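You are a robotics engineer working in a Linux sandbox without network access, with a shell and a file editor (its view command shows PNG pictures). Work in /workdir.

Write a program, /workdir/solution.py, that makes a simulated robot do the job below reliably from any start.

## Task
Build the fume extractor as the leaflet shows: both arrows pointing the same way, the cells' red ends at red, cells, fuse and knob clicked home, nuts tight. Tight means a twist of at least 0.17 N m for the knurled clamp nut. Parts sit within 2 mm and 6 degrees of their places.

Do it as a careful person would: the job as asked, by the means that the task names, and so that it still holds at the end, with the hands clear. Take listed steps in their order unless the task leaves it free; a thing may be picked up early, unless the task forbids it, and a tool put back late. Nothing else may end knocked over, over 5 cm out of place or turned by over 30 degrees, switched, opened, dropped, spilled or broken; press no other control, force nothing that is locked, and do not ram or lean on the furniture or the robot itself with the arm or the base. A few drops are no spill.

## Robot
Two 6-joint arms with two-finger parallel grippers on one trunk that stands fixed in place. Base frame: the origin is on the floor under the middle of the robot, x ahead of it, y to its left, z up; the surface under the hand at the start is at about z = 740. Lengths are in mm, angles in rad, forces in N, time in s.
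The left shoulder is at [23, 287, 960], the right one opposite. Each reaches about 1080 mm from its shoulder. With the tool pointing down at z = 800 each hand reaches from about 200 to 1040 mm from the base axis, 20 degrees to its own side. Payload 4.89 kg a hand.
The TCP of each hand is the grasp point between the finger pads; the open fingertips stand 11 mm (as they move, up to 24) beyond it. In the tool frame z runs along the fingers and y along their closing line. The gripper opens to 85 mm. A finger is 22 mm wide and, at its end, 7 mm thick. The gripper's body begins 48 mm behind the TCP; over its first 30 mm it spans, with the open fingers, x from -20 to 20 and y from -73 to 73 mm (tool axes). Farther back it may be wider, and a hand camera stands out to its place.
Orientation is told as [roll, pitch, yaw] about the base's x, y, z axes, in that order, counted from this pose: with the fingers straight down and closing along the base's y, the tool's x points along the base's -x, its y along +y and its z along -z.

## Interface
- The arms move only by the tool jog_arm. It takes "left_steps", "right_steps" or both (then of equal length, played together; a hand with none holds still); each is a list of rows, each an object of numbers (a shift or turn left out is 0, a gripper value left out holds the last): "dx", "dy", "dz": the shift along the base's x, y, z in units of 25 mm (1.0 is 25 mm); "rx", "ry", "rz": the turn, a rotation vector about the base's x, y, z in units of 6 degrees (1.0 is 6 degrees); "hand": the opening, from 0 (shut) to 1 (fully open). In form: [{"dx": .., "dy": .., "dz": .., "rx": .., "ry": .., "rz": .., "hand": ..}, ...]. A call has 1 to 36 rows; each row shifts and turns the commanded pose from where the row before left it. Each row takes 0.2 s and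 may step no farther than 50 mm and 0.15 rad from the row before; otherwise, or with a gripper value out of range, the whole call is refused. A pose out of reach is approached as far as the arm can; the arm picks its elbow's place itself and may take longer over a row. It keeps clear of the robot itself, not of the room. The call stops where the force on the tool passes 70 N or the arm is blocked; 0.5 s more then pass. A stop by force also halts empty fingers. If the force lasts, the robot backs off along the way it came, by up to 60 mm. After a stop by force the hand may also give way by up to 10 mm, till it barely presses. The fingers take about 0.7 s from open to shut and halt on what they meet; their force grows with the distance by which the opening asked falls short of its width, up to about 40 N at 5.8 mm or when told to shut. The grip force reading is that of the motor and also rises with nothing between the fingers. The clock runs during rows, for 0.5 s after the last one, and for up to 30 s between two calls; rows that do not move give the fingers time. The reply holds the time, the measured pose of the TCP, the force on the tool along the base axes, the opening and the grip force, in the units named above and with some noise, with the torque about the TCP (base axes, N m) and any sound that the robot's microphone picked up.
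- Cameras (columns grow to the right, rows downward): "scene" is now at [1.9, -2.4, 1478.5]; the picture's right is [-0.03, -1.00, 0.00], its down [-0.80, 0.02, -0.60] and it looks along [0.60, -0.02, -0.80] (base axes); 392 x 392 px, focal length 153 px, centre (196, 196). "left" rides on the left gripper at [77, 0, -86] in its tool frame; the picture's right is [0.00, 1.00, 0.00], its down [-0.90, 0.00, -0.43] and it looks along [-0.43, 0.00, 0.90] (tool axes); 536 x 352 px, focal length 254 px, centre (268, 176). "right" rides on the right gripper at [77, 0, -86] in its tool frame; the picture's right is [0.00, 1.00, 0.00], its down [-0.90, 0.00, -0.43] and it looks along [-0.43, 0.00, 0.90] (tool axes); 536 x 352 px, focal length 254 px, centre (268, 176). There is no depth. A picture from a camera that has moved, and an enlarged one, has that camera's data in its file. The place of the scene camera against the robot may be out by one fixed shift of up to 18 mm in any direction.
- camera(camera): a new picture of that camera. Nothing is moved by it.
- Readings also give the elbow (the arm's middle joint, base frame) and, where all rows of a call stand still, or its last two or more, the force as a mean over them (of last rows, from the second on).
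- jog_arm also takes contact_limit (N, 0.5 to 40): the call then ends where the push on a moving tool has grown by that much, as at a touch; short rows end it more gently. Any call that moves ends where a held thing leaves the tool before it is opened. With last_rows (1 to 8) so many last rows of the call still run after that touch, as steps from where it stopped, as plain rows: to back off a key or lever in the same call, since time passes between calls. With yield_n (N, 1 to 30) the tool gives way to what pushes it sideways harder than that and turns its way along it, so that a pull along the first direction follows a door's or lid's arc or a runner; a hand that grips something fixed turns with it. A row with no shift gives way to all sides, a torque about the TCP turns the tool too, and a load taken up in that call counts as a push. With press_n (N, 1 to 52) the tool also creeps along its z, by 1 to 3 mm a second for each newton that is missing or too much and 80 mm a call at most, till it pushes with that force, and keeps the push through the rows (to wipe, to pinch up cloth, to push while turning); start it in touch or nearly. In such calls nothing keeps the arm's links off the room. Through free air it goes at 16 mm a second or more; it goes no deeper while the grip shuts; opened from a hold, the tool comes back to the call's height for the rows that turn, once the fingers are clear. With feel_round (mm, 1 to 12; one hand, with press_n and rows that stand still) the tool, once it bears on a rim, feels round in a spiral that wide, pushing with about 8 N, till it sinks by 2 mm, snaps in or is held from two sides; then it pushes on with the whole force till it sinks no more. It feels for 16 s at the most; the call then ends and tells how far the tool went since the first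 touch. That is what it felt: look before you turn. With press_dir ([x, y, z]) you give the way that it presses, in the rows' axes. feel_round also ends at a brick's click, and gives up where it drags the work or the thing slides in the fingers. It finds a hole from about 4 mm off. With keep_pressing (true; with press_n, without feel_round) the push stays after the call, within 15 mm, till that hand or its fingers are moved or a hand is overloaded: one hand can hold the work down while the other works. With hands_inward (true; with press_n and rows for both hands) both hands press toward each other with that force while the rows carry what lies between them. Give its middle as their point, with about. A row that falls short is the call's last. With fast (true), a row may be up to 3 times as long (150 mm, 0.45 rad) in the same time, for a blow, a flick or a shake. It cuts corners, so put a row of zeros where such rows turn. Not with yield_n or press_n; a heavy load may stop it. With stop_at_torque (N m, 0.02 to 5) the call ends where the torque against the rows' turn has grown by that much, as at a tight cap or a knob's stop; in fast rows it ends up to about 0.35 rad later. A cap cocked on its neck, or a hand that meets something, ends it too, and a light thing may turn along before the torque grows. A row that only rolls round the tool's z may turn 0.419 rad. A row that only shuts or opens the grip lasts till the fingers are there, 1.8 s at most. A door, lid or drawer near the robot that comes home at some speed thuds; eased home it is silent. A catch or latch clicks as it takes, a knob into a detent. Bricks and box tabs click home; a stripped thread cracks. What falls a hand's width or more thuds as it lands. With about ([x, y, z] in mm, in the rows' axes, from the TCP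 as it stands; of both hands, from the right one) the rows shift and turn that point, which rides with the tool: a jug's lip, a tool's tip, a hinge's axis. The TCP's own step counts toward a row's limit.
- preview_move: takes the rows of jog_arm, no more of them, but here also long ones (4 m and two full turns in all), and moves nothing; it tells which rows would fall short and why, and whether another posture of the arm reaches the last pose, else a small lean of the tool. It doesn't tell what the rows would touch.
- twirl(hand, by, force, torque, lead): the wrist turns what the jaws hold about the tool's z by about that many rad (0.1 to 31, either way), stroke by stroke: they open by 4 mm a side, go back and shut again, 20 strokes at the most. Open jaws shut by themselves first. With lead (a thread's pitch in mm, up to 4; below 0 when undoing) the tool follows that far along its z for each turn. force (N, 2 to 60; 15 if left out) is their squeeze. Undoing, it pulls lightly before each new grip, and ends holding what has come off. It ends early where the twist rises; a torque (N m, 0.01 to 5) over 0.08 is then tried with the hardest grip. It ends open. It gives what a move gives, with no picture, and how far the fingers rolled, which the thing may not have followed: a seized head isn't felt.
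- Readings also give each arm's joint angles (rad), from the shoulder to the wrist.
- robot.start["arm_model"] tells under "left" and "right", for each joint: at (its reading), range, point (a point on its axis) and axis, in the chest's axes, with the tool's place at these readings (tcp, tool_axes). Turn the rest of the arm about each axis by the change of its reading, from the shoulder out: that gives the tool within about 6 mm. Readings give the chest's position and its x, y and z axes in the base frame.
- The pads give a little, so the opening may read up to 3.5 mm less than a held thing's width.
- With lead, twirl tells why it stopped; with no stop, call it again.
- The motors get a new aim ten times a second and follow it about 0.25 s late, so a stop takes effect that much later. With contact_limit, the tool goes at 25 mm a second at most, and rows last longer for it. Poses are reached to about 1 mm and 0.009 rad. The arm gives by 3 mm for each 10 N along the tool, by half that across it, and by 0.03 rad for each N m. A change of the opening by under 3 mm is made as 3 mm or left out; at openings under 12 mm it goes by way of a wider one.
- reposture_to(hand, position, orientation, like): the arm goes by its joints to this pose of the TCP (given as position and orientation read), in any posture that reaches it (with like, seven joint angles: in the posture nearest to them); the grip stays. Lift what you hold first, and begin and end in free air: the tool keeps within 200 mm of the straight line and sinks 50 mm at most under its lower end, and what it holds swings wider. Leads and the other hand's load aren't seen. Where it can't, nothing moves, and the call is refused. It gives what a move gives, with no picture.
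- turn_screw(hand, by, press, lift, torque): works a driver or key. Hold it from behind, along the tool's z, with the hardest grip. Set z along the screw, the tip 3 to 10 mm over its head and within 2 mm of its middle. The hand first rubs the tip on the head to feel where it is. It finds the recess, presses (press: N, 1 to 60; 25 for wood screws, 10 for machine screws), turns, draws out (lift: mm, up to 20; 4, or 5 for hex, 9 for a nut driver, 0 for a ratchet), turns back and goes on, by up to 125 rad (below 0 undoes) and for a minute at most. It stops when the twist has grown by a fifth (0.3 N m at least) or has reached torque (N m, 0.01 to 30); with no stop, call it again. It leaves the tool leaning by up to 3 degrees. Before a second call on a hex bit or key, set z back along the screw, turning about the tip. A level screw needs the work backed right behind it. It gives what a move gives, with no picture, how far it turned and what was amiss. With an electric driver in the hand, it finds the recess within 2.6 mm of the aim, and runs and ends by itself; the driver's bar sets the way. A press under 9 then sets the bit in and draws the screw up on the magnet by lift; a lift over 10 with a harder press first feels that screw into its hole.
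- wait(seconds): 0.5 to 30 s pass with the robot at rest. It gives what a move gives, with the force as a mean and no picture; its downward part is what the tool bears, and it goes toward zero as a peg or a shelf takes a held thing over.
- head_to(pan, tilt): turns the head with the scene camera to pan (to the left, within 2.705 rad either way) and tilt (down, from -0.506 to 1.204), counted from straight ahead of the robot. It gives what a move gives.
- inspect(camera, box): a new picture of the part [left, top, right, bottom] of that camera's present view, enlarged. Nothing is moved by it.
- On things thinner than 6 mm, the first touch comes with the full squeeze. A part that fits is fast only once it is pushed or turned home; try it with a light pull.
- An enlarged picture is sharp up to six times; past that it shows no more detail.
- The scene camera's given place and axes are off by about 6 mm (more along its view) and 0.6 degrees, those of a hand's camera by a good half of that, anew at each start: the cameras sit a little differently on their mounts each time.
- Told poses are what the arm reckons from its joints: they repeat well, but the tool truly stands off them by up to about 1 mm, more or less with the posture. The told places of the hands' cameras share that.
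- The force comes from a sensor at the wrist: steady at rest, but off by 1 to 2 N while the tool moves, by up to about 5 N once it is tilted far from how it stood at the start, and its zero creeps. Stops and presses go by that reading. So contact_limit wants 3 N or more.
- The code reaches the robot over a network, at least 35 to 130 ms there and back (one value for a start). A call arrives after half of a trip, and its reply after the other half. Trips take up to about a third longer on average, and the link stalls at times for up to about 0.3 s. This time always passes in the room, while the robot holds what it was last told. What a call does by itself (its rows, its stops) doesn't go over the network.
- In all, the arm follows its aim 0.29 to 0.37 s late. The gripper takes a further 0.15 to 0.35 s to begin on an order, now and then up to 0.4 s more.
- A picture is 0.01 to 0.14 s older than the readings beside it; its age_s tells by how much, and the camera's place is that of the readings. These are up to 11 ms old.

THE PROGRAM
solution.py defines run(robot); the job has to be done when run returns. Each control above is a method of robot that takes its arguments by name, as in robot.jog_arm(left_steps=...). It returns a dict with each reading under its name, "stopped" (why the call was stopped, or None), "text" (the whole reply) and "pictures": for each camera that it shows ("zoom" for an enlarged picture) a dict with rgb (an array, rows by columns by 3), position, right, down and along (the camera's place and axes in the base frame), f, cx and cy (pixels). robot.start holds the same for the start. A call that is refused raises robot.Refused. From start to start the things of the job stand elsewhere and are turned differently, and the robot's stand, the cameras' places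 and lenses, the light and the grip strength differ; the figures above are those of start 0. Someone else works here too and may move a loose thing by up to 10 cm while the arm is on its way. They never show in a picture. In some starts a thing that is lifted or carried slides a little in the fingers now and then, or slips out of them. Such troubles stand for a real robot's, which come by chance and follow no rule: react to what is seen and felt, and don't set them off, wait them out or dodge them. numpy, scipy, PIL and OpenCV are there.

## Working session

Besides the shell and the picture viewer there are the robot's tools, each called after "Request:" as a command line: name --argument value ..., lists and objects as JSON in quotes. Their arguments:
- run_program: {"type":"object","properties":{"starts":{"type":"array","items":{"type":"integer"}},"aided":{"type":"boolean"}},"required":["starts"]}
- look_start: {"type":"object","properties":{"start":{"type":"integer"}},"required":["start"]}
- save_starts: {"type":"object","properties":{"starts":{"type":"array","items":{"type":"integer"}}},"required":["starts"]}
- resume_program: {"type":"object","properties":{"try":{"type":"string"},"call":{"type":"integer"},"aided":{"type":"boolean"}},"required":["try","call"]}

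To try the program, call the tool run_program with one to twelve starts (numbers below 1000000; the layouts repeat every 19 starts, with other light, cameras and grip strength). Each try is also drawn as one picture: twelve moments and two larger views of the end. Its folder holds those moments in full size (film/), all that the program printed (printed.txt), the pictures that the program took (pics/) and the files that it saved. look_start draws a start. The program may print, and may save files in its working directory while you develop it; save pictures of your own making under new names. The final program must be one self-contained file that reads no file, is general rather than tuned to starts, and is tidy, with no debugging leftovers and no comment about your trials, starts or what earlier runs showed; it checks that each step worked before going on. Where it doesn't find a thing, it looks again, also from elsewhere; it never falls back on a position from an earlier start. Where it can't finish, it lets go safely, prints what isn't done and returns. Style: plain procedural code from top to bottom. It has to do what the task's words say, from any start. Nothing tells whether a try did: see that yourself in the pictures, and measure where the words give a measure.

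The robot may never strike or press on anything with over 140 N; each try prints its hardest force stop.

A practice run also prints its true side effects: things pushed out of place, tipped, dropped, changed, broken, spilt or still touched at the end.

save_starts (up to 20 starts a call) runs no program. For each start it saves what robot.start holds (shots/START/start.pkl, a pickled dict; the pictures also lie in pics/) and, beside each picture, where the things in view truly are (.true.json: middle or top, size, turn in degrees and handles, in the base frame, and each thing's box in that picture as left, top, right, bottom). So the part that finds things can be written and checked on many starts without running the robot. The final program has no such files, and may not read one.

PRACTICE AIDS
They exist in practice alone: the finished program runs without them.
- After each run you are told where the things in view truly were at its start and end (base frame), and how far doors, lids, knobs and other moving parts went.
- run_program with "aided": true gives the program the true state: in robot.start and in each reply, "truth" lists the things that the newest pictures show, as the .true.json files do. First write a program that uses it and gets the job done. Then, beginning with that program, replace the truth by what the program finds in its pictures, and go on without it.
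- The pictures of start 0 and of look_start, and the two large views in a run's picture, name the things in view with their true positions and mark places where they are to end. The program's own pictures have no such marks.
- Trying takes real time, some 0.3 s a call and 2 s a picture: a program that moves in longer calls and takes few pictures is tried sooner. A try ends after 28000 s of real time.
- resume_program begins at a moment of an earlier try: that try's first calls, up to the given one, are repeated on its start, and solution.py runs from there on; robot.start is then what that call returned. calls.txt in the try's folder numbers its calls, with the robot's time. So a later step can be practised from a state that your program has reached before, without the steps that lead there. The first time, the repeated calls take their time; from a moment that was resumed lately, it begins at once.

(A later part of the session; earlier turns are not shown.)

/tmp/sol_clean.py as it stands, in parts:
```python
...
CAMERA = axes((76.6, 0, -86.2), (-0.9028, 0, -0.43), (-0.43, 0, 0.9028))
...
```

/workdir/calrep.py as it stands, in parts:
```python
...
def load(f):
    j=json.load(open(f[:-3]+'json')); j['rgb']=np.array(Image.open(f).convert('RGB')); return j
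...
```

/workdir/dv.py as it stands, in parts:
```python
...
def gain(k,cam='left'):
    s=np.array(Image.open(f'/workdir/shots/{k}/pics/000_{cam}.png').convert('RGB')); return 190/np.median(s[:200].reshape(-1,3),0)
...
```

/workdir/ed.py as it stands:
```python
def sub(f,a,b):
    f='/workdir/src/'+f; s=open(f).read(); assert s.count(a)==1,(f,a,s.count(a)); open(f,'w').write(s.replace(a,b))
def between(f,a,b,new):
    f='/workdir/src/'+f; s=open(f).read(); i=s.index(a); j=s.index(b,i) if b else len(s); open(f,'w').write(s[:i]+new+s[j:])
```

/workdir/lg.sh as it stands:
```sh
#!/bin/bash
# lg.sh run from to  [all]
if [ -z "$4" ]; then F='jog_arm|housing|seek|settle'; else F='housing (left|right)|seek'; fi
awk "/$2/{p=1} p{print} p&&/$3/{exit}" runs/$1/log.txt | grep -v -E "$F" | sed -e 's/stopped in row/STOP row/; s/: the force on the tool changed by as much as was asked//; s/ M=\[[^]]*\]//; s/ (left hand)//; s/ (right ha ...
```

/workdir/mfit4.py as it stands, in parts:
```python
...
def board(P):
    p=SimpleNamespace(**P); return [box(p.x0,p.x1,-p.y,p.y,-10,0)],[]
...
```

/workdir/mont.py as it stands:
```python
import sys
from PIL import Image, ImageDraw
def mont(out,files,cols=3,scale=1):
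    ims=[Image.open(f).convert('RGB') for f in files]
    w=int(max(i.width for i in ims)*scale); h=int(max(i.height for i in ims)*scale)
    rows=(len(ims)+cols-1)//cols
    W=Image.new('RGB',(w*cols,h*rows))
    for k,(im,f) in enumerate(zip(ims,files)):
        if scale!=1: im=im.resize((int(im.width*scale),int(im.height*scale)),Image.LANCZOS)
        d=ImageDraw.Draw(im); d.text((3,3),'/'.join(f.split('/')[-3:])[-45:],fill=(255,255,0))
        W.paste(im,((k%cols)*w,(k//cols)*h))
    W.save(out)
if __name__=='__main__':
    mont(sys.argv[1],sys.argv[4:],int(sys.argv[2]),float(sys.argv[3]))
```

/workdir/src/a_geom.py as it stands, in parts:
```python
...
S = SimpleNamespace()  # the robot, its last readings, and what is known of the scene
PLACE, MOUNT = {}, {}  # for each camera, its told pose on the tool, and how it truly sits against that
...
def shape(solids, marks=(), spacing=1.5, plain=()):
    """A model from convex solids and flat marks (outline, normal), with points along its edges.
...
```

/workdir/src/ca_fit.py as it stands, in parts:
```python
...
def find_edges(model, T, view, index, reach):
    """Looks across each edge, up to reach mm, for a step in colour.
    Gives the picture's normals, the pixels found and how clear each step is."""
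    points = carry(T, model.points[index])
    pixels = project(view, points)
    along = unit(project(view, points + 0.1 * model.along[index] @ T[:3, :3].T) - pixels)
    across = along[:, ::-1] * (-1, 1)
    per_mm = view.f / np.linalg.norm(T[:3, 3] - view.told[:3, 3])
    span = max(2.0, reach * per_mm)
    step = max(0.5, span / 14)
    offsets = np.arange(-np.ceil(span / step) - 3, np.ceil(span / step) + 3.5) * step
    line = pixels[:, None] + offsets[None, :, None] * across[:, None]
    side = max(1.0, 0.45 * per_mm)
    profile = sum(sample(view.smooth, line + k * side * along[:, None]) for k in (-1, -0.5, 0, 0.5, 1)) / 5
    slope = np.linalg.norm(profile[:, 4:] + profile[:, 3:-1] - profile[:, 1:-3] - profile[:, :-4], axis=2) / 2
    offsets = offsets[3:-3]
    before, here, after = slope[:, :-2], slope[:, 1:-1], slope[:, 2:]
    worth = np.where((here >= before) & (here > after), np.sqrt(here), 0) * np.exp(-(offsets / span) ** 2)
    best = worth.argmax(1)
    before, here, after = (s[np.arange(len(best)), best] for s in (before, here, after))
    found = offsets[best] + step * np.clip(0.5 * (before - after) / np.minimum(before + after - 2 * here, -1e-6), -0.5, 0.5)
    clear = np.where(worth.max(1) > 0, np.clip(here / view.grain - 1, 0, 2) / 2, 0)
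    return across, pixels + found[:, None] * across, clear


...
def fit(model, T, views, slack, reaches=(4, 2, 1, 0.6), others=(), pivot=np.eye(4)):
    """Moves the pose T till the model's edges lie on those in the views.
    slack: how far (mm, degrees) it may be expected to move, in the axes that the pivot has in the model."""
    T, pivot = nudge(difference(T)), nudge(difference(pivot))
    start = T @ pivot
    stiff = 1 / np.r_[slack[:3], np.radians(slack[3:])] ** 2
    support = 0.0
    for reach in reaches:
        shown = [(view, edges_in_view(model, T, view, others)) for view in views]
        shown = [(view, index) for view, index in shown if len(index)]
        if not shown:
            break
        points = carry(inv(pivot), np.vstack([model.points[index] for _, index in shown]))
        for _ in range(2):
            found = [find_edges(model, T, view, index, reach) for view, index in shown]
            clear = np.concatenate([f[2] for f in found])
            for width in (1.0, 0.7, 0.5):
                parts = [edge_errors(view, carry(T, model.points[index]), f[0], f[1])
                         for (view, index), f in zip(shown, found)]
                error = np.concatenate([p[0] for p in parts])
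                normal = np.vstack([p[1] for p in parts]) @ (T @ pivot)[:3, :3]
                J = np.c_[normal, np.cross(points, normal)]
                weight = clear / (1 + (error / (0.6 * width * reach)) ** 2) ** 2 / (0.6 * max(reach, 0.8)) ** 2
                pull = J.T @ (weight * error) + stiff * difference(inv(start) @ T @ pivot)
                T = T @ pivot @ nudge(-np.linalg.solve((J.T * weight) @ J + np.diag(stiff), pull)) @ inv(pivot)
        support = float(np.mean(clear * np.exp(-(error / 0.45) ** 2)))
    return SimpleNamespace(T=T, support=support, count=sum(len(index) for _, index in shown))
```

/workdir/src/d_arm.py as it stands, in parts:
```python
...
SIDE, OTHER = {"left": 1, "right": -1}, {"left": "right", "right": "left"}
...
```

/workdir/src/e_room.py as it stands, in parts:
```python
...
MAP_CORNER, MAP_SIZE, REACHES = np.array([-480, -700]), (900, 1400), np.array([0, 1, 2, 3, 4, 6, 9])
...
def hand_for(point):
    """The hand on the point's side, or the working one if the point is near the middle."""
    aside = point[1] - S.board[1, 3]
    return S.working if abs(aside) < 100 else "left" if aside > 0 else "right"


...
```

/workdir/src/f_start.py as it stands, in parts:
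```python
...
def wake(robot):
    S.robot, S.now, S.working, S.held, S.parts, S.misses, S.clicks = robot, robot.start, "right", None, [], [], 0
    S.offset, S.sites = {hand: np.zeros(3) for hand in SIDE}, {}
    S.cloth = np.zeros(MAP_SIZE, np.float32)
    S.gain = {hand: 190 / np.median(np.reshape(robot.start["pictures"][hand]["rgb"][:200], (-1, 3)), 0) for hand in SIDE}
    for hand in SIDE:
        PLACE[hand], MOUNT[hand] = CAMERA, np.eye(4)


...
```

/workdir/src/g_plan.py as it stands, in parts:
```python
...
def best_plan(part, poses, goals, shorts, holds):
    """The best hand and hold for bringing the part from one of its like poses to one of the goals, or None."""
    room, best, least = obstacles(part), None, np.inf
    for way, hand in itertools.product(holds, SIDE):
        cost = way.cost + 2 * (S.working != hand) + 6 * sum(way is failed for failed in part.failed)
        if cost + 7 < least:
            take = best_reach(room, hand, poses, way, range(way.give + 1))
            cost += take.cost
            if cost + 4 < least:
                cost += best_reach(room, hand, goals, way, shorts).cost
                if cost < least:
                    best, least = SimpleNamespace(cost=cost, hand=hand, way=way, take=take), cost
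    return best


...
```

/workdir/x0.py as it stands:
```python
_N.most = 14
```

```bash
cd /workdir; cat > expo.py <<'E'
import pickle,glob,numpy as np
rows=[]
for f in glob.glob('shots/*/start.pkl'):
    s=pickle.load(open(f,'rb')); n=int(f.split('/')[1])
    for h in ('left','right'):
        rgb=np.asarray(s['pictures'][h]['rgb'])
        m=np.median(rgb[:200].reshape(-1,3),0); rows.append((m.mean(),n,h,m,(rgb[:200].min(2)>250).mean().round(2),(rgb[:200].max(2)>250).mean().round(2)))
rows.sort(key=lambda r:r[0])
for r in rows[:10]+rows[-22:]: print(r)
print(len(rows))
E
python3 expo.py
```

```text
(np.float64(112.33333333333333), 215, 'left', array([125., 111., 101.]), np.float64(0.0), np.float64(0.0))
(np.float64(115.0), 245, 'right', array([121., 114., 110.]), np.float64(0.0), np.float64(0.0))
(np.float64(122.66666666666667), 230, 'right', array([131., 121., 116.]), np.float64(0.0), np.float64(0.0))
(np.float64(124.0), 13, 'left', array([137., 121., 114.]), np.float64(0.0), np.float64(0.0))
(np.float64(126.0), 217, 'right', array([138., 124., 116.]), np.float64(0.0), np.float64(0.0))
(np.float64(129.0), 222, 'left', array([137., 129., 121.]), np.float64(0.0), np.float64(0.0))
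(np.float64(129.33333333333334), 249, 'right', array([134., 128., 126.]), np.float64(0.0), np.float64(0.0))
(np.float64(129.66666666666666), 10, 'right', array([135., 131., 123.]), np.float64(0.0), np.float64(0.0))
(np.float64(130.0), 209, 'right', array([135., 128., 127.]), np.float64(0.0), np.float64(0.0))
(np.float64(130.66666666666666), 253, 'left', array([138., 127., 127.]), np.float64(0.0), np.float64(0.0))
(np.float64(187.0), 250, 'left', array([198., 191., 172.]), np.float64(0.0), np.float64(0.0))
(np.float64(188.0), 212, 'left', array([202., 189., 173.]), np.float64(0.0), np.float64(0.0))
(np.float64(188.0), 239, 'right', array([195., 192., 177.]), np.float64(0.0), np.float64(0.0))
(np.float64(188.66666666666666), 220, 'right', array([202., 193., 171.]), np.float64(0.0), np.float64(0.0))
(np.float64(190.33333333333334), 219, 'left', array([207., 192., 172.]), np.float64(0.0), np.float64(0.01))
(np.float64(191.33333333333334), 244, 'left', array([200., 195., 179.]), np.float64(0.0), np.float64(0.0))
(np.float64(191.66666666666666), 235, 'left', array([198., 196., 181.]), np.float64(0.0), np.float64(0.0))
(np.float64(194.66666666666666), 238, 'right', array([205., 192., 187.]), np.float64(0.0), np.float64(0.01))
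(np.float64(196.66666666666666), 11, 'left', array([204., 200., 186.]), np.float64(0.0), np.float64(0.0))
(np.float64(197.66666666666666), 244, 'right', array([213., 200., 180.]), np.float64(0.0), np.float64(0.0))
(np.float64(198.33333333333334), 227, 'left', array([212., 201., 182.]), np.float64(0.0), np.float64(0.01))
(np.float64(198.66666666666666), 223, 'left', array([211., 201., 184.]), np.float64(0.0), np.float64(0.01))
(np.float64(199.0), 246, 'left', array([207., 203., 187.]), np.float64(0.0), np.float64(0.0))
(np.float64(199.33333333333334), 256, 'right', array([218., 200., 180.]), np.float64(0.0), np.float64(0.09))
(np.float64(199.33333333333334), 246, 'right', array([212., 202., 184.]), np.float64(0.0), np.float64(0.0))
(np.float64(199.66666666666666), 201, 'left', array([229., 199., 171.]), np.float64(0.0), np.float64(0.07))
(np.float64(200.33333333333334), 202, 'left', array([211., 201., 189.]), np.float64(0.0), np.float64(0.01))
(np.float64(200.66666666666666), 226, 'right', array([203., 205., 194.]), np.float64(0.0), np.float64(0.19))
(np.float64(205.66666666666666), 210, 'left', array([221., 206., 190.]), np.float64(0.0), np.float64(0.01))
(np.float64(210.0), 1, 'right', array([223., 213., 194.]), np.float64(0.0), np.float64(0.17))
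(np.float64(220.0), 11, 'right', array([221., 225., 214.]), np.float64(0.0), np.float64(0.04))
(np.float64(254.33333333333334), 84, 'left', array([255., 254., 254.]), np.float64(0.69), np.float64(0.84))
158
```

```bash
cd /workdir; python3 mont.py /tmp/m.jpg 3 1 shots/84/pics/000_left.png shots/84/pics/000_right.png shots/11/pics/000_right.png shots/226/pics/000_right.png shots/215/pics/000_left.png shots/201/pics/000_left.png; ls runs/029_start84/pics | head -80 | tr '\n' ' '
```

```text
000_left.json 000_left.png 000_right.json 000_right.png 000_scene.json 000_scene.png 001_zoom.json 001_zoom.png 002_zoom.json 002_zoom.png 003_left.json 003_left.png 004_right.json 004_right.png 008_zoom.json 008_zoom.png 010_zoom.json 010_zoom.png 013_zoom.json 013_zoom.png 015_zoom.json 015_zoom.png 018_zoom.json 018_zoom.png 019_zoom.json 019_zoom.png 024_zoom.json 024_zoom.png 026_zoom.json 026_zoom.png 029_zoom.json 029_zoom.png 031_zoom.json 031_zoom.png 034_zoom.json 034_zoom.png 035_zoom.json 035_zoom.png 037_right.json 037_right.png 038_zoom.json 038_zoom.png 039_zoom.json 039_zoom.png 040_zoom.json 040_zoom.png 041_zoom.json 041_zoom.png 043_zoom.json 043_zoom.png 044_zoom.json 044_zoom.png 045_zoom.json 045_zoom.png 046_zoom.json 046_zoom.png 048_zoom.json 048_zoom.png 049_zoom.json 049_zoom.png 050_zoom.json 050_zoom.png 053_right.json 053_right.png 054_zoom.json 054_zoom.png 055_zoom.json 055_zoom.png 056_zoom.json 056_zoom.png 057_zoom.json 057_zoom.png 058_zoom.json 058_zoom.png 063_left.json 063_left.png 064_zoom.json 064_zoom.png 065_zoom.json 065_zoom.png 
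```

View /tmp/m.jpg

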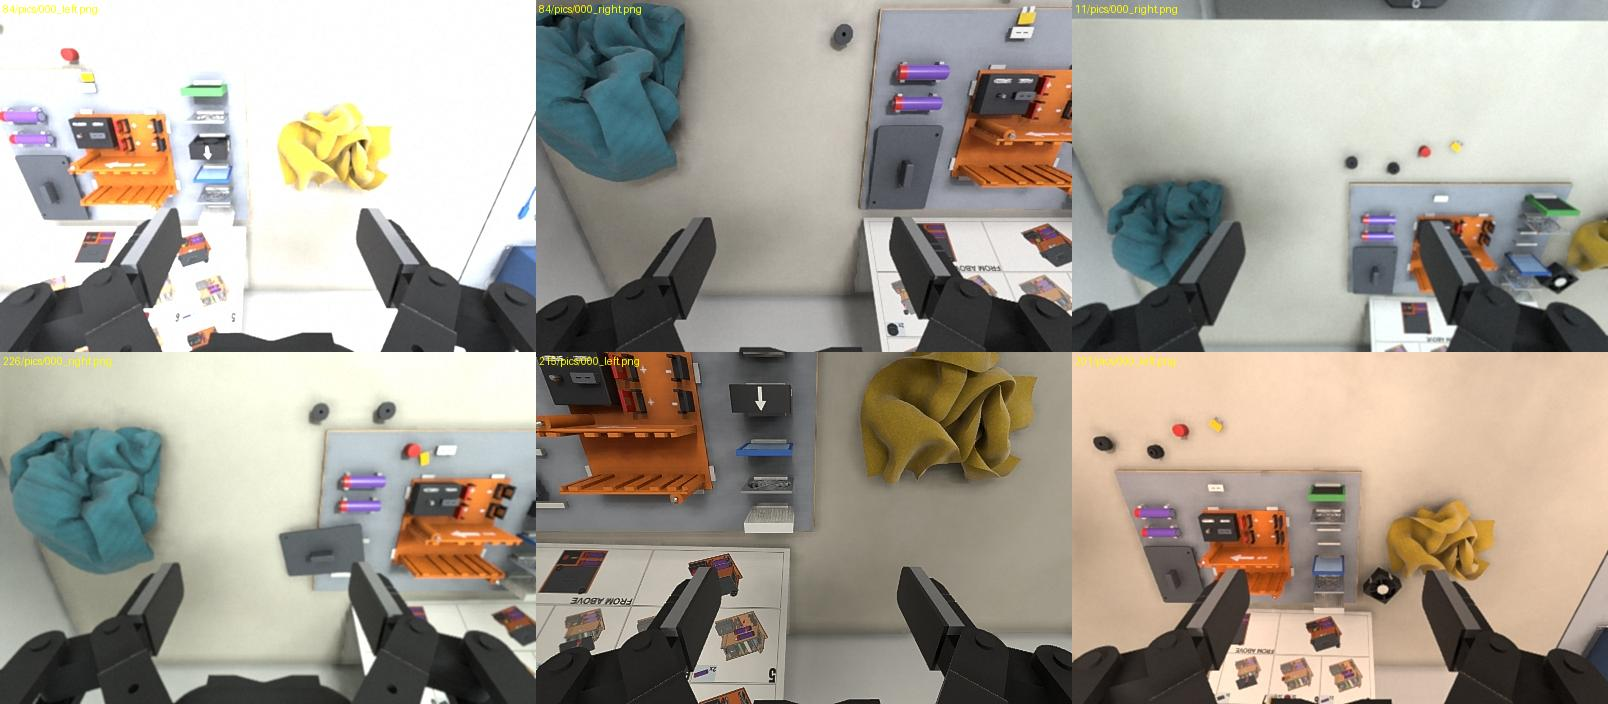

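```bash
cd /workdir; cp -r src src_old8; cat > /tmp/e.py <<'E'
exec(open('/workdir/ed.py').read())
sub('ca_fit.py','''    Gives the picture's normals, the pixels found and how clear each step is."""''','''    Gives the picture's normals, the pixels found, how clear each step is, and where glare may have swallowed it."""''')
sub('ca_fit.py','''    return across, pixels + found[:, None] * across, clear
''','''    glare = (profile[:, profile.shape[1] // 2] > 248 * S.gain[view.camera]).all(1)
    return across, pixels + found[:, None] * across, clear, glare
''')
sub('ca_fit.py','''            clear = np.concatenate([f[2] for f in found])
''','''            clear, glare = (np.concatenate([f[k] for f in found]) for k in (2, 3))
''')
sub('ca_fit.py','''        support = float(np.mean(clear * np.exp(-(error / 0.45) ** 2)))
''','''        support = float(np.mean(clear * np.exp(-(error / 0.45) ** 2)) / np.mean(1 - 0.5 * glare * (1 - clear)))
''')
sub('e_room.py','''    """The hand on the point's side, or the working one if the point is near the middle."""
    aside = point[1] - S.board[1, 3]
    return S.working if abs(aside) < 100 else "left" if aside > 0 else "right"
''','''    """The hand on the point's side, or the working one if the point is near the middle; over the board, one not dazzled."""
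    aside = point[1] - S.board[1, 3]
    hand = S.working if abs(aside) < 100 else "left" if aside > 0 else "right"
    return OTHER[hand] if abs(aside) < 215 and S.glare[hand] > S.glare[OTHER[hand]] + 0.2 else hand
''')
sub('f_start.py','''    S.offset, S.sites = {hand: np.zeros(3) for hand in SIDE}, {}
    S.cloth = np.zeros(MAP_SIZE, np.float32)
    S.gain = {hand: 190 / np.median(np.reshape(robot.start["pictures"][hand]["rgb"][:200], (-1, 3)), 0) for hand in SIDE}
    for hand in SIDE:
        PLACE[hand], MOUNT[hand] = CAMERA, np.eye(4)
''','''    S.offset, S.sites, S.gain, S.glare, S.cloth = {}, {}, {}, {}, np.zeros(MAP_SIZE, np.float32)
    for hand in SIDE:
        table = np.reshape(robot.start["pictures"][hand]["rgb"][:200], (-1, 3))
        S.gain[hand], S.glare[hand] = 190 / np.median(table, 0), np.mean(table.min(1) > 250)
        PLACE[hand], MOUNT[hand], S.offset[hand] = CAMERA, np.eye(4), np.zeros(3)
''')
sub('g_plan.py','''        cost = way.cost + 2 * (S.working != hand) + 6 * sum(way is failed for failed in part.failed)''','''        cost = way.cost + 2 * (S.working != hand) + 15 * S.glare[hand] + 6 * sum(way is failed for failed in part.failed)''')
E
python3 /tmp/e.py; grep -n "find_edges" *.py src/*.py | grep -v solution | head; python3 build.py x0.py
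```

```text
pfit.py:28:                pts,ac,fo,cl=find_edges(m,T,v,idx,reach); e,n=edge_errors(v,pts,ac,fo)
src/ca_fit.py:53:def find_edges(model, T, view, index, reach):
src/ca_fit.py:102:            found = [find_edges(model, T, view, index, reach) for view, index in shown]
1903 lines
```

Request:
run_program --starts '[84,88,89,90,91,92]'

```text
start 84: the program ran to its end; ended at 837 s after 586 calls; force stops 0; side effects: none; picture: runs/035_start84/film.png
truly, at the start (base frame, mm): wire guard middle [593.0, 105.0, 780.0], turned 0.0 degrees; dust filter middle [695.0, 105.0, 780.0], turned 0.0 degrees; pleated filter middle [785.0, 105.0, 780.0], turned 0.0 degrees; carbon filter middle [549.0, 105.0, 780.0], turned 0.0 degrees; fan insert middle [643.0, 105.0, 780.0], turned 0.0 degrees; wire guard middle [739.0, 105.0, 780.0], turned 0.0 degrees; duct cover middle [739.0, -215.0, 771.0], turned 0.0 degrees; lithium cell middle [636.0, -215.0, 763.0], turned -90.0 degrees; lithium cell middle [596.0, -215.0, 763.0], turned -90.0 degrees; knurled clamp nut middle [550.0, -320.0, 748.0], turned 16.0 degrees; flat fuse middle [530.0, -92.0, 752.0], turned 92.0 degrees; speed control knob middle [500.0, -113.0, 748.0], turned -35.0 degrees; teal t-shirt middle [618.0, -629.0, 786.0], its own corners (two of the hem, then the upper outer ends) [[519.0, -586.0, 742.0], [551.0, -604.0, 741.0], [521.0, -668.0, 770.0], [521.0, -654.0, 744.0]], the middle of its top edge [676.0, -650.0, 818.0], 12% lying open; yellow towel middle [661.0, 331.0, 762.0], its own corners [[713.0, 443.0, 747.0], [617.0, 430.0, 741.0], [600.0, 373.0, 749.0], [739.0, 239.0, 741.0]], 20% lying open; extractor housing middle [673.0, -55.0, 787.0], turned -90.0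 degrees; extractor kit board middle [671.0, -55.0, 752.0], turned -90.0 degrees
truly, at the end (base frame, mm): wire guard middle [705.0, 8.0, 785.0], turned -90.0 degrees; dust filter middle [706.0, -10.0, 785.0], turned -90.0 degrees; pleated filter middle [705.0, -33.0, 785.0], turned -90.0 degrees; carbon filter middle [706.0, -59.0, 785.0], turned -90.0 degrees; fan insert middle [706.0, -91.0, 785.0], turned -90.0 degrees; wire guard middle [706.0, -119.0, 785.0], turned -90.0 degrees; duct cover middle [739.0, -215.0, 771.0], turned 0.0 degrees; lithium cell middle [645.0, -19.0, 768.0], turned -90.0 degrees; knurled clamp nut middle [457.0, -220.0, 748.0], turned 129.0 degrees; lithium cell middle [612.0, -19.0, 768.0], turned -90.0 degrees; knurled clamp nut middle [550.0, -320.0, 748.0], turned 16.0 degrees; flat fuse middle [624.0, -99.0, 784.0], turned -14.0 degrees; speed control knob middle [500.0, -113.0, 748.0], turned -35.0 degrees; teal t-shirt middle [618.0, -629.0, 786.0], its own corners (two of the hem, then the upper outer ends) [[519.0, -586.0, 742.0], [551.0, -604.0, 741.0], [521.0, -668.0, 770.0], [521.0, -654.0, 744.0]], the middle of its top edge [676.0, -650.0, 818.0], 12% lying open; yellow towel middle [661.0, 331.0, 762.0], its own corners [[713.0, 443.0, 747.0], [617.0, 430.0, 741.0], [600.0, 373.0, 749.0], [739.0, 239.0, 741.0]], 20% lying open
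Not done: fuse, knob, cover, near nut, far nut.
t 837 real 763 notes survey(fan) put_in(wire guard) put_down(wire guard) fasten(cell) put_in(fuse) put_down(fuse) shove(fuse) rearrange(fuse) shove(fuse) rearrange(fuse) shove(fuse) rearrange(fuse) survey(fuse) shove(fuse) rearrange(fuse) survey(fuse) shove(fuse) rearrange(fuse) survey(fuse) shove(fuse) rearrange(fuse) survey(fuse) shove(fuse) rearrange(fuse) survey(fuse) shove(fuse) rearrange(fuse) survey(fuse) shove(fuse) rearrange(fuse)

start 88: the program ran to its end; ended at 1194 s after 642 calls; force stops 0; side effects: none; picture: runs/035_start88/film.png
truly, at the start (base frame, mm): wire guard middle [693.0, 155.0, 780.0], turned 0.0 degrees; dust filter middle [795.0, 155.0, 780.0], turned 0.0 degrees; pleated filter middle [885.0, 155.0, 780.0], turned 0.0 degrees; carbon filter middle [649.0, 155.0, 780.0], turned 0.0 degrees; fan insert middle [743.0, 155.0, 780.0], turned 0.0 degrees; wire guard middle [839.0, 155.0, 780.0], turned 0.0 degrees; duct cover middle [839.0, -165.0, 771.0], turned 0.0 degrees; lithium cell middle [735.0, -165.0, 763.0], turned -90.0 degrees; knurled clamp nut middle [573.0, -149.0, 748.0], turned 45.0 degrees; lithium cell middle [695.0, -165.0, 763.0], turned -90.0 degrees; knurled clamp nut middle [580.0, -215.0, 748.0], turned -66.0 degrees; flat fuse middle [669.0, -62.0, 752.0], turned 86.0 degrees; speed control knob middle [642.0, -109.0, 758.0], turned -80.0 degrees; extractor housing middle [773.0, -5.0, 787.0], turned -90.0 degrees; extractor kit board middle [771.0, -5.0, 752.0], turned -90.0 degrees; yellow towel middle [761.0, 381.0, 762.0], its own corners [[813.0, 492.0, 747.0], [717.0, 480.0, 741.0], [700.0, 423.0, 749.0], [839.0, 289.0, 741.0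]], 20% lying open
truly, at the end (base frame, mm): wire guard middle [805.0, 59.0, 785.0], turned 90.0 degrees; dust filter middle [805.0, 40.0, 785.0], turned 90.0 degrees; pleated filter middle [805.0, 17.0, 785.0], turned 90.0 degrees; carbon filter middle [805.0, -9.0, 785.0], turned 90.0 degrees; fan insert middle [805.0, -40.0, 785.0], turned -90.0 degrees; wire guard middle [805.0, -68.0, 785.0], turned 90.0 degrees; duct cover middle [805.0, -5.0, 829.0], turned 90.0 degrees; lithium cell middle [745.0, 31.0, 768.0], turned -90.0 degrees; knurled clamp nut middle [765.0, -63.0, 828.0], turned 174.0 degrees; lithium cell middle [712.0, 31.0, 768.0], turned -90.0 degrees; knurled clamp nut middle [844.0, 54.0, 828.0], turned 62.0 degrees; flat fuse middle [723.0, -33.0, 786.0], turned 90.0 degrees; speed control knob middle [723.0, -63.0, 784.0], turned -161.0 degrees; teal t-shirt middle [718.0, -579.0, 786.0], its own corners (two of the hem, then the upper outer ends) [[619.0, -536.0, 742.0], [651.0, -555.0, 741.0], [621.0, -619.0, 770.0], [621.0, -604.0, 744.0]], the middle of its top edge [776.0, -600.0, 818.0], 12% lying open; yellow towel middle [761.0, 381.0, 762.0], its own corners [[813.0, 492.0, 747.0], [717.0, 480.0, 741.0], [700.0, 423.0, 749.0], [839.0, 289.0, 741.0]], 20% lying open
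The fume extractor is built.
t 1194 real 1078 notes survey(fan) fasten(cell) take(fuse) put_down(fuse) rearrange(fuse) put_down(fuse) rearrange(fuse) fasten(fuse)

start 89: the program ran to its end; ended at 1275 s after 689 calls; force stops 0; side effects: none; picture: runs/035_start89/film.png
truly, at the start (base frame, mm): wire guard middle [543.0, 205.0, 780.0], turned 0.0 degrees; dust filter middle [645.0, 205.0, 780.0], turned 0.0 degrees; pleated filter middle [735.0, 205.0, 780.0], turned 0.0 degrees; carbon filter middle [499.0, 205.0, 780.0], turned 0.0 degrees; fan insert middle [600.0, 170.0, 780.0], turned 89.0 degrees; wire guard middle [689.0, 205.0, 780.0], turned 0.0 degrees; duct cover middle [689.0, -115.0, 771.0], turned 0.0 degrees; lithium cell middle [585.0, -115.0, 763.0], turned -90.0 degrees; knurled clamp nut middle [410.0, -104.0, 748.0], turned -5.0 degrees; lithium cell middle [503.0, -99.0, 759.0], turned -80.0 degrees; knurled clamp nut middle [461.0, -189.0, 748.0], turned -107.0 degrees; flat fuse middle [414.0, 83.0, 742.0], turned -81.0 degrees; speed control knob middle [444.0, -57.0, 748.0], turned 79.0 degrees; extractor housing middle [623.0, 45.0, 787.0], turned -90.0 degrees; extractor kit board middle [621.0, 45.0, 752.0], turned -90.0 degrees; extractor leaflet middle [893.0, 54.0, 873.0], turned -89.0 degrees
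truly, at the end (base frame, mm): wire guard middle [655.0, 109.0, 785.0], turned 90.0 degrees; dust filter middle [655.0, 90.0, 785.0], turned 90.0 degrees; pleated filter middle [655.0, 67.0, 785.0], turned 90.0 degrees; carbon filter middle [655.0, 41.0, 785.0], turned 90.0 degrees; fan insert middle [655.0, 10.0, 785.0], turned -90.0 degrees; wire guard middle [656.0, -18.0, 785.0], turned 90.0 degrees; duct cover middle [655.0, 45.0, 829.0], turned 90.0 degrees; lithium cell middle [595.0, 81.0, 768.0], turned -90.0 degrees; knurled clamp nut middle [616.0, -13.0, 828.0], turned 115.0 degrees; lithium cell middle [562.0, 81.0, 768.0], turned -90.0 degrees; knurled clamp nut middle [694.0, 104.0, 828.0], turned -52.0 degrees; flat fuse middle [573.0, 17.0, 786.0], turned 89.0 degrees; speed control knob middle [573.0, -13.0, 784.0], turned 116.0 degrees; yellow towel middle [611.0, 431.0, 762.0], its own corners [[663.0, 542.0, 747.0], [567.0, 530.0, 741.0], [550.0, 473.0, 749.0], [689.0, 339.0, 741.0]], 20% lying open; teal t-shirt middle [568.0, -529.0, 786.0], its own corners (two of the hem, then the upper outer ends) [[469.0, -486.0, 742.0], [501.0, -504.0, 741.0], [471.0, -568.0, 770.0], [471.0, -554.0, 744.0]], the middle of its top edge [626.0, -550.0, 818.0], 12% lying open
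The fume extractor is built.
t 1275 real 1167 notes survey(fan) fasten(cell) fasten(fuse)

start 90: the program ran to its end; ended at 1277 s after 739 calls; force stops 0; side effects: none; picture: runs/035_start90/film.png
truly, at the start (base frame, mm): wire guard middle [593.0, 205.0, 780.0], turned 0.0 degrees; dust filter middle [695.0, 205.0, 780.0], turned 0.0 degrees; pleated filter middle [785.0, 205.0, 780.0], turned 0.0 degrees; carbon filter middle [549.0, 205.0, 780.0], turned 0.0 degrees; fan insert middle [642.0, 248.0, 780.0], turned 68.0 degrees; wire guard middle [739.0, 205.0, 780.0], turned 0.0 degrees; duct cover middle [756.0, -143.0, 769.0], turned 92.0 degrees; lithium cell middle [680.0, -93.0, 759.0], turned -84.0 degrees; knurled clamp nut middle [475.0, -85.0, 748.0], turned 36.0 degrees; lithium cell middle [595.0, -115.0, 763.0], turned -90.0 degrees; knurled clamp nut middle [508.0, -188.0, 748.0], turned 18.0 degrees; flat fuse middle [564.0, -16.0, 752.0], turned 42.0 degrees; speed control knob middle [549.0, -47.0, 758.0], turned -90.0 degrees; extractor housing middle [673.0, 45.0, 787.0], turned -90.0 degrees; extractor kit board middle [671.0, 45.0, 752.0], turned -90.0 degrees; yellow towel middle [661.0, 431.0, 762.0], its own corners [[713.0, 542.0, 747.0], [617.0, 530.0, 741.0], [600.0, 473.0, 749.0], [739.0, 339.0, 741.0]], 20% lying open
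truly, at the end (base frame, mm): wire guard middle [705.0, 109.0, 785.0], turned 90.0 degrees; dust filter middle [705.0, 90.0, 785.0], turned 90.0 degrees; pleated filter middle [705.0, 67.0, 785.0], turned 90.0 degrees; carbon filter middle [705.0, 41.0, 785.0], turned 90.0 degrees; fan insert middle [705.0, 9.0, 785.0], turned -90.0 degrees; wire guard middle [705.0, -18.0, 785.0], turned 90.0 degrees; duct cover middle [704.0, 45.0, 829.0], turned 90.0 degrees; lithium cell middle [645.0, 82.0, 768.0], turned -90.0 degrees; knurled clamp nut middle [665.0, -12.0, 828.0], turned 136.0 degrees; lithium cell middle [612.0, 82.0, 768.0], turned -90.0 degrees; knurled clamp nut middle [745.0, 103.0, 828.0], turned -128.0 degrees; flat fuse middle [623.0, 18.0, 786.0], turned 89.0 degrees; speed control knob middle [623.0, -12.0, 784.0], turned 1.0 degrees; teal t-shirt middle [618.0, -529.0, 786.0], its own corners (two of the hem, then the upper outer ends) [[519.0, -486.0, 742.0], [551.0, -505.0, 741.0], [521.0, -569.0, 770.0], [521.0, -554.0, 744.0]], the middle of its top edge [676.0, -550.0, 818.0], 12% lying open; yellow towel middle [661.0, 431.0, 762.0], its own corners [[713.0, 542.0, 747.0], [617.0, 530.0, 741.0], [600.0, 473.0, 749.0], [739.0, 339.0, 741.0]], 20% lying open
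The fume extractor is built.
t 1277 real 1283 notes survey(fan) fasten(cell) put_down(fuse) rearrange(fuse) fasten(fuse) fasten(knob) put_in(nut) put_down(nut)

start 91: the program ran to its end; ended at 1179 s after 679 calls; force stops 0; side effects: none; picture: runs/035_start91/film.png
truly, at the start (base frame, mm): wire guard middle [543.0, 55.0, 780.0], turned 0.0 degrees; dust filter middle [645.0, 55.0, 780.0], turned 0.0 degrees; pleated filter middle [735.0, 55.0, 780.0], turned 0.0 degrees; carbon filter middle [499.0, 55.0, 780.0], turned 0.0 degrees; fan insert middle [593.0, 55.0, 780.0], turned 0.0 degrees; wire guard middle [689.0, 55.0, 780.0], turned 0.0 degrees; duct cover middle [689.0, -265.0, 771.0], turned 0.0 degrees; lithium cell middle [586.0, -265.0, 763.0], turned -90.0 degrees; knurled clamp nut middle [463.0, -275.0, 749.0], turned -125.0 degrees; lithium cell middle [546.0, -265.0, 763.0], turned -90.0 degrees; knurled clamp nut middle [486.0, -387.0, 748.0], turned -8.0 degrees; flat fuse middle [423.0, -165.0, 742.0], turned 156.0 degrees; speed control knob middle [449.0, -211.0, 748.0], turned 115.0 degrees; extractor housing middle [623.0, -105.0, 787.0], turned -90.0 degrees; extractor kit board middle [621.0, -105.0, 752.0], turned -90.0 degrees; yellow towel middle [611.0, 281.0, 762.0], its own corners [[663.0, 392.0, 747.0], [567.0, 380.0, 741.0], [550.0, 323.0, 749.0], [689.0, 189.0, 741.0]], 20% lying open
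truly, at the end (base frame, mm): wire guard middle [655.0, -41.0, 785.0], turned 90.0 degrees; dust filter middle [656.0, -59.0, 785.0], turned 90.0 degrees; pleated filter middle [655.0, -83.0, 785.0], turned 90.0 degrees; carbon filter middle [655.0, -109.0, 785.0], turned 90.0 degrees; fan insert middle [655.0, -140.0, 785.0], turned -90.0 degrees; wire guard middle [655.0, -168.0, 785.0], turned 90.0 degrees; duct cover middle [655.0, -105.0, 829.0], turned 90.0 degrees; lithium cell middle [595.0, -68.0, 768.0], turned -90.0 degrees; knurled clamp nut middle [615.0, -162.0, 828.0], turned 22.0 degrees; lithium cell middle [562.0, -68.0, 768.0], turned -90.0 degrees; knurled clamp nut middle [695.0, -47.0, 828.0], turned 4.0 degrees; flat fuse middle [573.0, -132.0, 786.0], turned 90.0 degrees; speed control knob middle [573.0, -162.0, 784.0], turned 169.0 degrees; yellow towel middle [611.0, 281.0, 762.0], its own corners [[663.0, 392.0, 747.0], [567.0, 380.0, 741.0], [550.0, 323.0, 749.0], [689.0, 189.0, 741.0]], 20% lying open; teal t-shirt middle [568.0, -679.0, 786.0], its own corners (two of the hem, then the upper outer ends) [[469.0, -636.0, 742.0], [501.0, -654.0, 741.0], [471.0, -718.0, 770.0], [471.0, -704.0, 744.0]], the middle of its top edge [626.0, -700.0, 818.0], 12% lying open
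The fume extractor is built.
t 1179 real 1231 notes survey(fan) fasten(cell) fasten(fuse) fasten(knob)

start 92: the program ran to its end; ended at 1287 s after 710 calls; force stops 0; side effects: none; picture: runs/035_start92/film.png
truly, at the start (base frame, mm): wire guard middle [693.0, 255.0, 780.0], turned 0.0 degrees; dust filter middle [795.0, 255.0, 780.0], turned 0.0 degrees; pleated filter middle [885.0, 255.0, 780.0], turned 0.0 degrees; carbon filter middle [649.0, 255.0, 780.0], turned 0.0 degrees; fan insert middle [743.0, 255.0, 780.0], turned 0.0 degrees; wire guard middle [839.0, 255.0, 780.0], turned 0.0 degrees; duct cover middle [839.0, -65.0, 771.0], turned 0.0 degrees; lithium cell middle [735.0, -65.0, 763.0], turned -90.0 degrees; knurled clamp nut middle [601.0, -67.0, 748.0], turned -35.0 degrees; lithium cell middle [695.0, -65.0, 763.0], turned -90.0 degrees; knurled clamp nut middle [608.0, -150.0, 748.0], turned -90.0 degrees; flat fuse middle [638.0, 83.0, 752.0], turned 4.0 degrees; speed control knob middle [583.0, 10.0, 748.0], turned 175.0 degrees; yellow towel middle [761.0, 481.0, 762.0], its own corners [[813.0, 592.0, 747.0], [717.0, 580.0, 741.0], [700.0, 523.0, 749.0], [839.0, 389.0, 741.0]], 20% lying open; extractor housing middle [773.0, 95.0, 787.0], turned -90.0 degrees; extractor kit board middle [771.0, 95.0, 752.0], turned -90.0 degrees
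truly, at the end (base frame, mm): wire guard middle [806.0, 159.0, 785.0], turned 90.0 degrees; dust filter middle [806.0, 140.0, 785.0], turned 90.0 degrees; pleated filter middle [805.0, 117.0, 785.0], turned 90.0 degrees; carbon filter middle [806.0, 91.0, 785.0], turned 90.0 degrees; fan insert middle [805.0, 60.0, 785.0], turned -90.0 degrees; wire guard middle [806.0, 32.0, 785.0], turned 90.0 degrees; duct cover middle [806.0, 95.0, 829.0], turned -90.0 degrees; lithium cell middle [745.0, 131.0, 768.0], turned -90.0 degrees; knurled clamp nut middle [766.0, 37.0, 828.0], turned 30.0 degrees; lithium cell middle [712.0, 131.0, 768.0], turned -90.0 degrees; knurled clamp nut middle [845.0, 153.0, 828.0], turned 73.0 degrees; flat fuse middle [723.0, 67.0, 786.0], turned 91.0 degrees; speed control knob middle [723.0, 37.0, 784.0], turned 95.0 degrees; teal t-shirt middle [718.0, -479.0, 786.0], its own corners (two of the hem, then the upper outer ends) [[619.0, -436.0, 742.0], [651.0, -455.0, 741.0], [621.0, -519.0, 770.0], [621.0, -504.0, 744.0]], the middle of its top edge [776.0, -500.0, 818.0], 12% lying open; yellow towel middle [761.0, 481.0, 762.0], its own corners [[813.0, 592.0, 747.0], [717.0, 580.0, 741.0], [700.0, 523.0, 749.0], [839.0, 389.0, 741.0]], 20% lying open
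The fume extractor is built.
t 1287 real 1209 notes survey(fan) fasten(cell) fasten(fuse) put_down(cover) rearrange(cover)
```

```bash
cd /workdir; W=200 ./lg.sh 035_start84 '======= fuse' '>> survey' all | head -120
```

```text
[ 572.3 c439] ======= fuse
[ 572.3 c439] >> study fuse
[ 579.0 c440]    jog_arm 14  r p=[-147.1  -36.9   74.5] o=[  0.  -14.7   0. ] F=[-0.6, -0.5, -0.3] w=30.1 g=0.0 
[ 582.6 c442]    jog_arm 14  r p=[-143.5  -32.    75. ] o=[  0.  -15.2 -90. ] F=[0.6, 0.2, -0.4] w=30.1 g=0.1 
[ 582.6 c443] settle fuse w 0.87 sup 0.89 col 0.94 n 419 moved [-0.84 -0.22 -0.11 -0.84  3.71  1.27] o148_fuse.jpg
[ 582.6 c443] recognise fuse 2 w 0.87 sup 0.90 col 0.94 n 419 at [-143.45  -36.89    2.81] up [ 1.   -0.01  0.02] 0.3s o149_r_fuse.jpg
[ 582.6 c443] recognise fuse 2 w 0.87 sup 0.90 col 0.94 n 419 at [-143.44  -36.89    2.81] up [ 1.   -0.01  0.01] 1.3s o150_r_fuse.jpg
[ 582.6 c443] << study True
[ 582.6 c443] plan fuse 0.3s cost 37.1 right hold 7/10 take 10.2 short 1 wide 31
[ 582.6 c443] >> take fuse
[ 588.1 c444]    jog_arm 14  r p=[-116.9  -36.6   78.5] o=[ 0.1 38.4  1.5] F=[1.6, 0.8, -0.6] w=30.1 g=0.1 
[ 590.8 c445]    jog_arm 10 {'cl': 10} r p=[-117.1  -35.3   43.3] o=[-0.2 37.9  1.3] F=[1.6, 1.1, -0.2] w=30.1 g=0.0 
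[ 590.8 c446] settle fuse w 0.98 sup 0.98 col 1.00 n 171 moved [ 0.06  0.    0.35 -0.06  0.01  0.  ] o151_fuse.jpg
[ 591.7 c447]    jog_arm 1  r p=[-121.3  -36.4   39.1] o=[-0.2 37.9  1.8] F=[2.1, 1.1, -0.4] w=30.1 g=0.0 
[ 593.7 c448]    jog_arm 7 {'cl': 8} r p=[-129.5  -36.7   28.7] o=[-0.2 37.9  1.3] F=[1.5, 1.3, -0.4] w=30.1 g=0.0 
[ 595.7 c449]    jog_arm 14 {'cl': 3} r p=[-129.3  -36.7   26.5] o=[-0.2 37.9  1.3] F=[0.9, 1.2, 0.0] w=30.1 g=0.1 STOP row 7
[ 596.7 c450]    jog_arm 2  r p=[-129.3  -37.    27.5] o=[-0.2 37.9  1.3] F=[1.3, 1.1, -0.5] w=30.1 g=0.0 
[ 598.0 c451]    jog_arm 1  r p=[-129.4  -37.1   27.6] o=[ 0.4 37.8  1.7] F=[1.1, 1.1, -0.7] w=19.2 g=37.3 
[ 598.0 c451] >> caught 
[ 598.0 c451] << caught False
[ 599.4 c452]    jog_arm 4  r p=[-129.   -35.9   49.6] o=[ 0.  38.3  1.4] F=[1.6, 1.3, -0.7] w=19.2 g=36.7 
[ 599.4 c452] << take True
[ 599.4 c452] >> put_in fuse
[ 600.4 c453]    jog_arm 1  r p=[-129.3  -36.    79.4] o=[ 0.  38.3  1.4] F=[1.4, 0.9, -0.8] w=19.2 g=28.8 
[ 603.1 c454]    jog_arm 12  r p=[-78.9 -28.4  80. ] o=[ -2.1 -46.7   3.2] F=[-2.6, -2.0, 0.0] w=0.0 g=29.6 STOP row 12: the held thing left the tool
[ 603.1 c454] << put_in False
[ 603.1 c454] >> put_down fuse
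[ 604.0 c455]    jog_arm 1  r p=[-78.7 -28.3  79.9] o=[ -2.2 -46.9   3.2] F=[-2.8, -2.1, -0.2] w=0.0 g=29.8 
[ 605.5 c456]    jog_arm 1  r p=[-78.7 -28.3  79.9] o=[ -2.2 -46.9   3.2] F=[-2.9, -2.2, -0.3] w=11.9 g=0.1 
[ 606.7 c457]    jog_arm 3  r p=[-88.9 -28.2  89.2] o=[ -2.2 -46.9   3.2] F=[-2.5, -2.4, -0.2] w=11.9 g=0.1 
[ 606.7 c457] << put_down None
[ 606.7 c457] >> study fuse
[ 609.0 c458]    jog_arm 7  r p=[-58.5 -28.7 114.4] o=[ -0.1 -14.9   0.1] F=[-0.7, -0.5, -0.4] w=11.9 g=0.1 
[ 612.6 c460]    jog_arm 14  r p=[-54.9 -23.8 113.4] o=[  0.  -15.  -90.3] F=[0.4, 0.0, 0.1] w=11.9 g=0.1 
[ 612.6 c461] settle fuse w 0.02 sup 0.37 col 0.05 n 307 moved [-2.25  1.03 -3.83  7.88  5.07 -8.85] o152_fuse.jpg
[ 612.6 c461] recognise fuse 2 w 0.10 sup 0.35 col 0.28 n 356 at [-55.79 -30.62  41.08] up [-0.02 -0.17  0.98] 0.3s o153_r_fuse.jpg
[ 612.6 c461] recognise fuse 2 w 0.22 sup 0.39 col 0.56 n 414 at [-61.66 -43.78  34.88] up [0.94 0.01 0.33] 1.2s o154_r_fuse.jpg
[ 612.6 c461] recognise fuse 2 w 0.75 sup 0.78 col 0.95 n 204 at [-62.01 -51.37  26.79] up [-0.76  0.01  0.65] 7.6s o155_r_fuse.jpg
[ 625.1 c462]    jog_arm 14  r p=[-65.8 -50.9  98.9] o=[  0.3 -15.1  -0.1] F=[-0.5, -0.7, 0.2] w=11.9 g=0.1 
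[ 628.8 c464]    jog_arm 14  r p=[-62.2 -46.5  98.6] o=[ -0.1 -14.8 -89.9] F=[0.6, -0.5, 0.1] w=11.9 g=0.1 
[ 628.8 c465] settle fuse w 0.54 sup 0.58 col 0.93 n 266 moved [-0.48  0.32  0.29  0.4  -0.9   0.16] o156_fuse.jpg
[ 628.8 c465] recognise fuse 2 w 0.80 sup 0.81 col 0.98 n 281 at [-61.63 -50.77  29.03] up [-0.37 -0.    0.93] 0.3s o157_r_fuse.jpg
[ 628.8 c465] recognise fuse 2 w 0.80 sup 0.82 col 0.96 n 280 at [-61.64 -50.77  29.  ] up [0.37 0.   0.93] 1.2s o158_r_fuse.jpg
[ 628.8 c465] recognise fuse 2 w 0.91 sup 0.92 col 0.98 n 437 at [-61.65 -53.32  35.14] up [-0.4   0.01 -0.92] 8.9s o159_r_fuse.jpg
[ 628.8 c465] << study True
[ 628.8 c465] plan fuse 0.1s None
[ 628.8 c465] >> rearrange fuse
[ 628.8 c465] plan fuse 0.1s None
[ 628.8 c465] plan fuse 0.1s None
[ 628.8 c465] plan fuse 0.8s None
[ 628.8 c465] plan fuse 0.6s None
[ 628.8 c465] >> shove fuse
[ 644.6 c466]    jog_arm 16  r p=[-83.1 -59.5  86.1] o=[ 0.  -0.2 30.1] F=[0.1, -0.2, -0.4] w=0.0 g=30.4 
[ 647.2 c467]    jog_arm 10 {'cl': 10} r p=[-84.1 -59.4  50.5] o=[-0.1 -0.2 30. ] F=[0.2, 0.1, 0.2] w=0.0 g=29.8 
[ 649.0 c468]    jog_arm 6 {'cl': 5} r p=[-76.1 -54.2  50. ] o=[ 0.3  0.2 30. ] F=[0.3, 0.1, 0.0] w=0.0 g=26.7 
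[ 650.3 c469]    jog_arm 3  r p=[-78.4 -55.8  63.4] o=[ 0.3  0.2 30. ] F=[0.3, -0.2, -0.1] w=0.0 g=29.7 
[ 650.3 c469] << shove True
[ 650.3 c469] << rearrange True
[ 650.3 c469] >> study fuse
[ 651.4 c470]    jog_arm 1  r p=[-78.1 -55.7  94.6] o=[ 0.3  0.1 30. ] F=[-0.1, -0.4, -0.4] w=0.0 g=30.2 
[ 653.4 c471]    jog_arm 7  r p=[-57.6 -48.3 106.6] o=[ -0.1 -14.8   0.1] F=[-0.5, -1.1, -0.1] w=0.0 g=29.7 
[ 657.0 c473]    jog_arm 14  r p=[-54.  -43.2 106.5] o=[ -0.2 -14.8 -90. ] F=[0.4, -0.3, -0.2] w=0.0 g=29.7 
[ 657.0 c474] settle fuse w 0.37 sup 0.48 col 0.78 n 460 moved [-1.62  1.52 -0.01  2.09 11.38  0.75] o160_fuse.jpg
[ 657.0 c474] recognise fuse 2 w 0.86 sup 0.88 col 0.95 n 459 at [-56.8  -47.26  34.66] up [ 0.01 -0.   -1.  ] 0.3s o161_r_fuse.jpg
[ 657.0 c474] recognise fuse 2 w 0.86 sup 0.87 col 0.98 n 271 at [-56.83 -47.34  27.98] up [-0.02  0.    1.  ] 1.4s o162_r_fuse.jpg
[ 657.0 c474] << study True
[ 657.0 c474] plan fuse 0.1s None
[ 657.0 c474] >> rearrange fuse
[ 657.0 c474] plan fuse 0.1s None
[ 657.0 c474] plan fuse 0.2s None
[ 657.0 c474] plan fuse 1.9s None
[ 657.0 c474] plan fuse 0.7s None
[ 657.0 c474] >> shove fuse
[ 665.0 c475]    jog_arm 16  r p=[-75.1 -57.5  86.3] o=[ 0.  -0.2 30.1] F=[0.6, 0.6, 0.2] w=0.0 g=29.6 
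[ 667.6 c476]    jog_arm 10 {'cl': 10} r p=[-76.4 -57.8  50.4] o=[ 0.1 -0.1 30. ] F=[0.4, -0.2, 0.0] w=0.0 g=29.7 
[ 669.5 c477]    jog_arm 6 {'cl': 5} r p=[-66.7 -53.7  50. ] o=[ 0.1 -0.1 30. ] F=[0.2, 0.0, -0.1] w=0.0 g=29.7 
[ 670.7 c478]    jog_arm 3  r p=[-69.3 -55.4  64.3] o=[ 0.1 -0.1 30. ] F=[0.3, -0.6, -0.6] w=0.0 g=30.1 
[ 670.7 c478] << shove True
[ 670.7 c478] << rearrange True
[ 670.7 c478] >> study fuse
[ 671.9 c479]    jog_arm 1  r p=[-69.3 -55.5  93.9] o=[ 0.1 -0.1 30. ] F=[-0.3, -0.3, -0.4] w=0.0 g=30.3 
[ 673.9 c480]    jog_arm 7  r p=[-51.9 -42.2 106.7] o=[  0.1 -14.9   0. ] F=[-1.0, -0.5, -0.1] w=0.0 g=29.5 
[ 677.5 c482]    jog_arm 14  r p=[-47.6 -38.9 105.9] o=[ -0.3 -14.8 -90. ] F=[0.4, -0.3, 0.0] w=0.0 g=29.3 
[ 677.5 c483] settle fuse w 0.57 sup 0.70 col 0.82 n 437 moved [ 0.47  1.91 -0.95  0.96 -1.73  0.74] o163_fuse.jpg
[ 677.5 c483] recognise fuse 2 w 0.88 sup 0.91 col 0.93 n 469 at [-49.69 -44.24  34.55] up [ 0.  0. -1.] 0.3s o164_r_fuse.jpg
[ 677.5 c483] recognise fuse 2 w 0.88 sup 0.91 col 0.93 n 469 at [-49.69 -44.24  34.55] up [ 0.  0. -1.] 1.2s o165_r_fuse.jpg
[ 677.5 c483] << study True
[ 677.5 c483] plan fuse 0.1s None
[ 677.5 c483] >> rearrange fuse
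[ 677.5 c483] plan fuse 0.1s None
[ 677.5 c483] plan fuse 0.1s None
[ 677.5 c483] plan fuse 1.1s None
[ 677.5 c483] plan fuse 0.7s None
[ 677.5 c483] >> shove fuse
[ 677.5 c483] << shove False
[ 677.5 c483] << rearrange False
[ 677.5 c483] >> survey fuse
```

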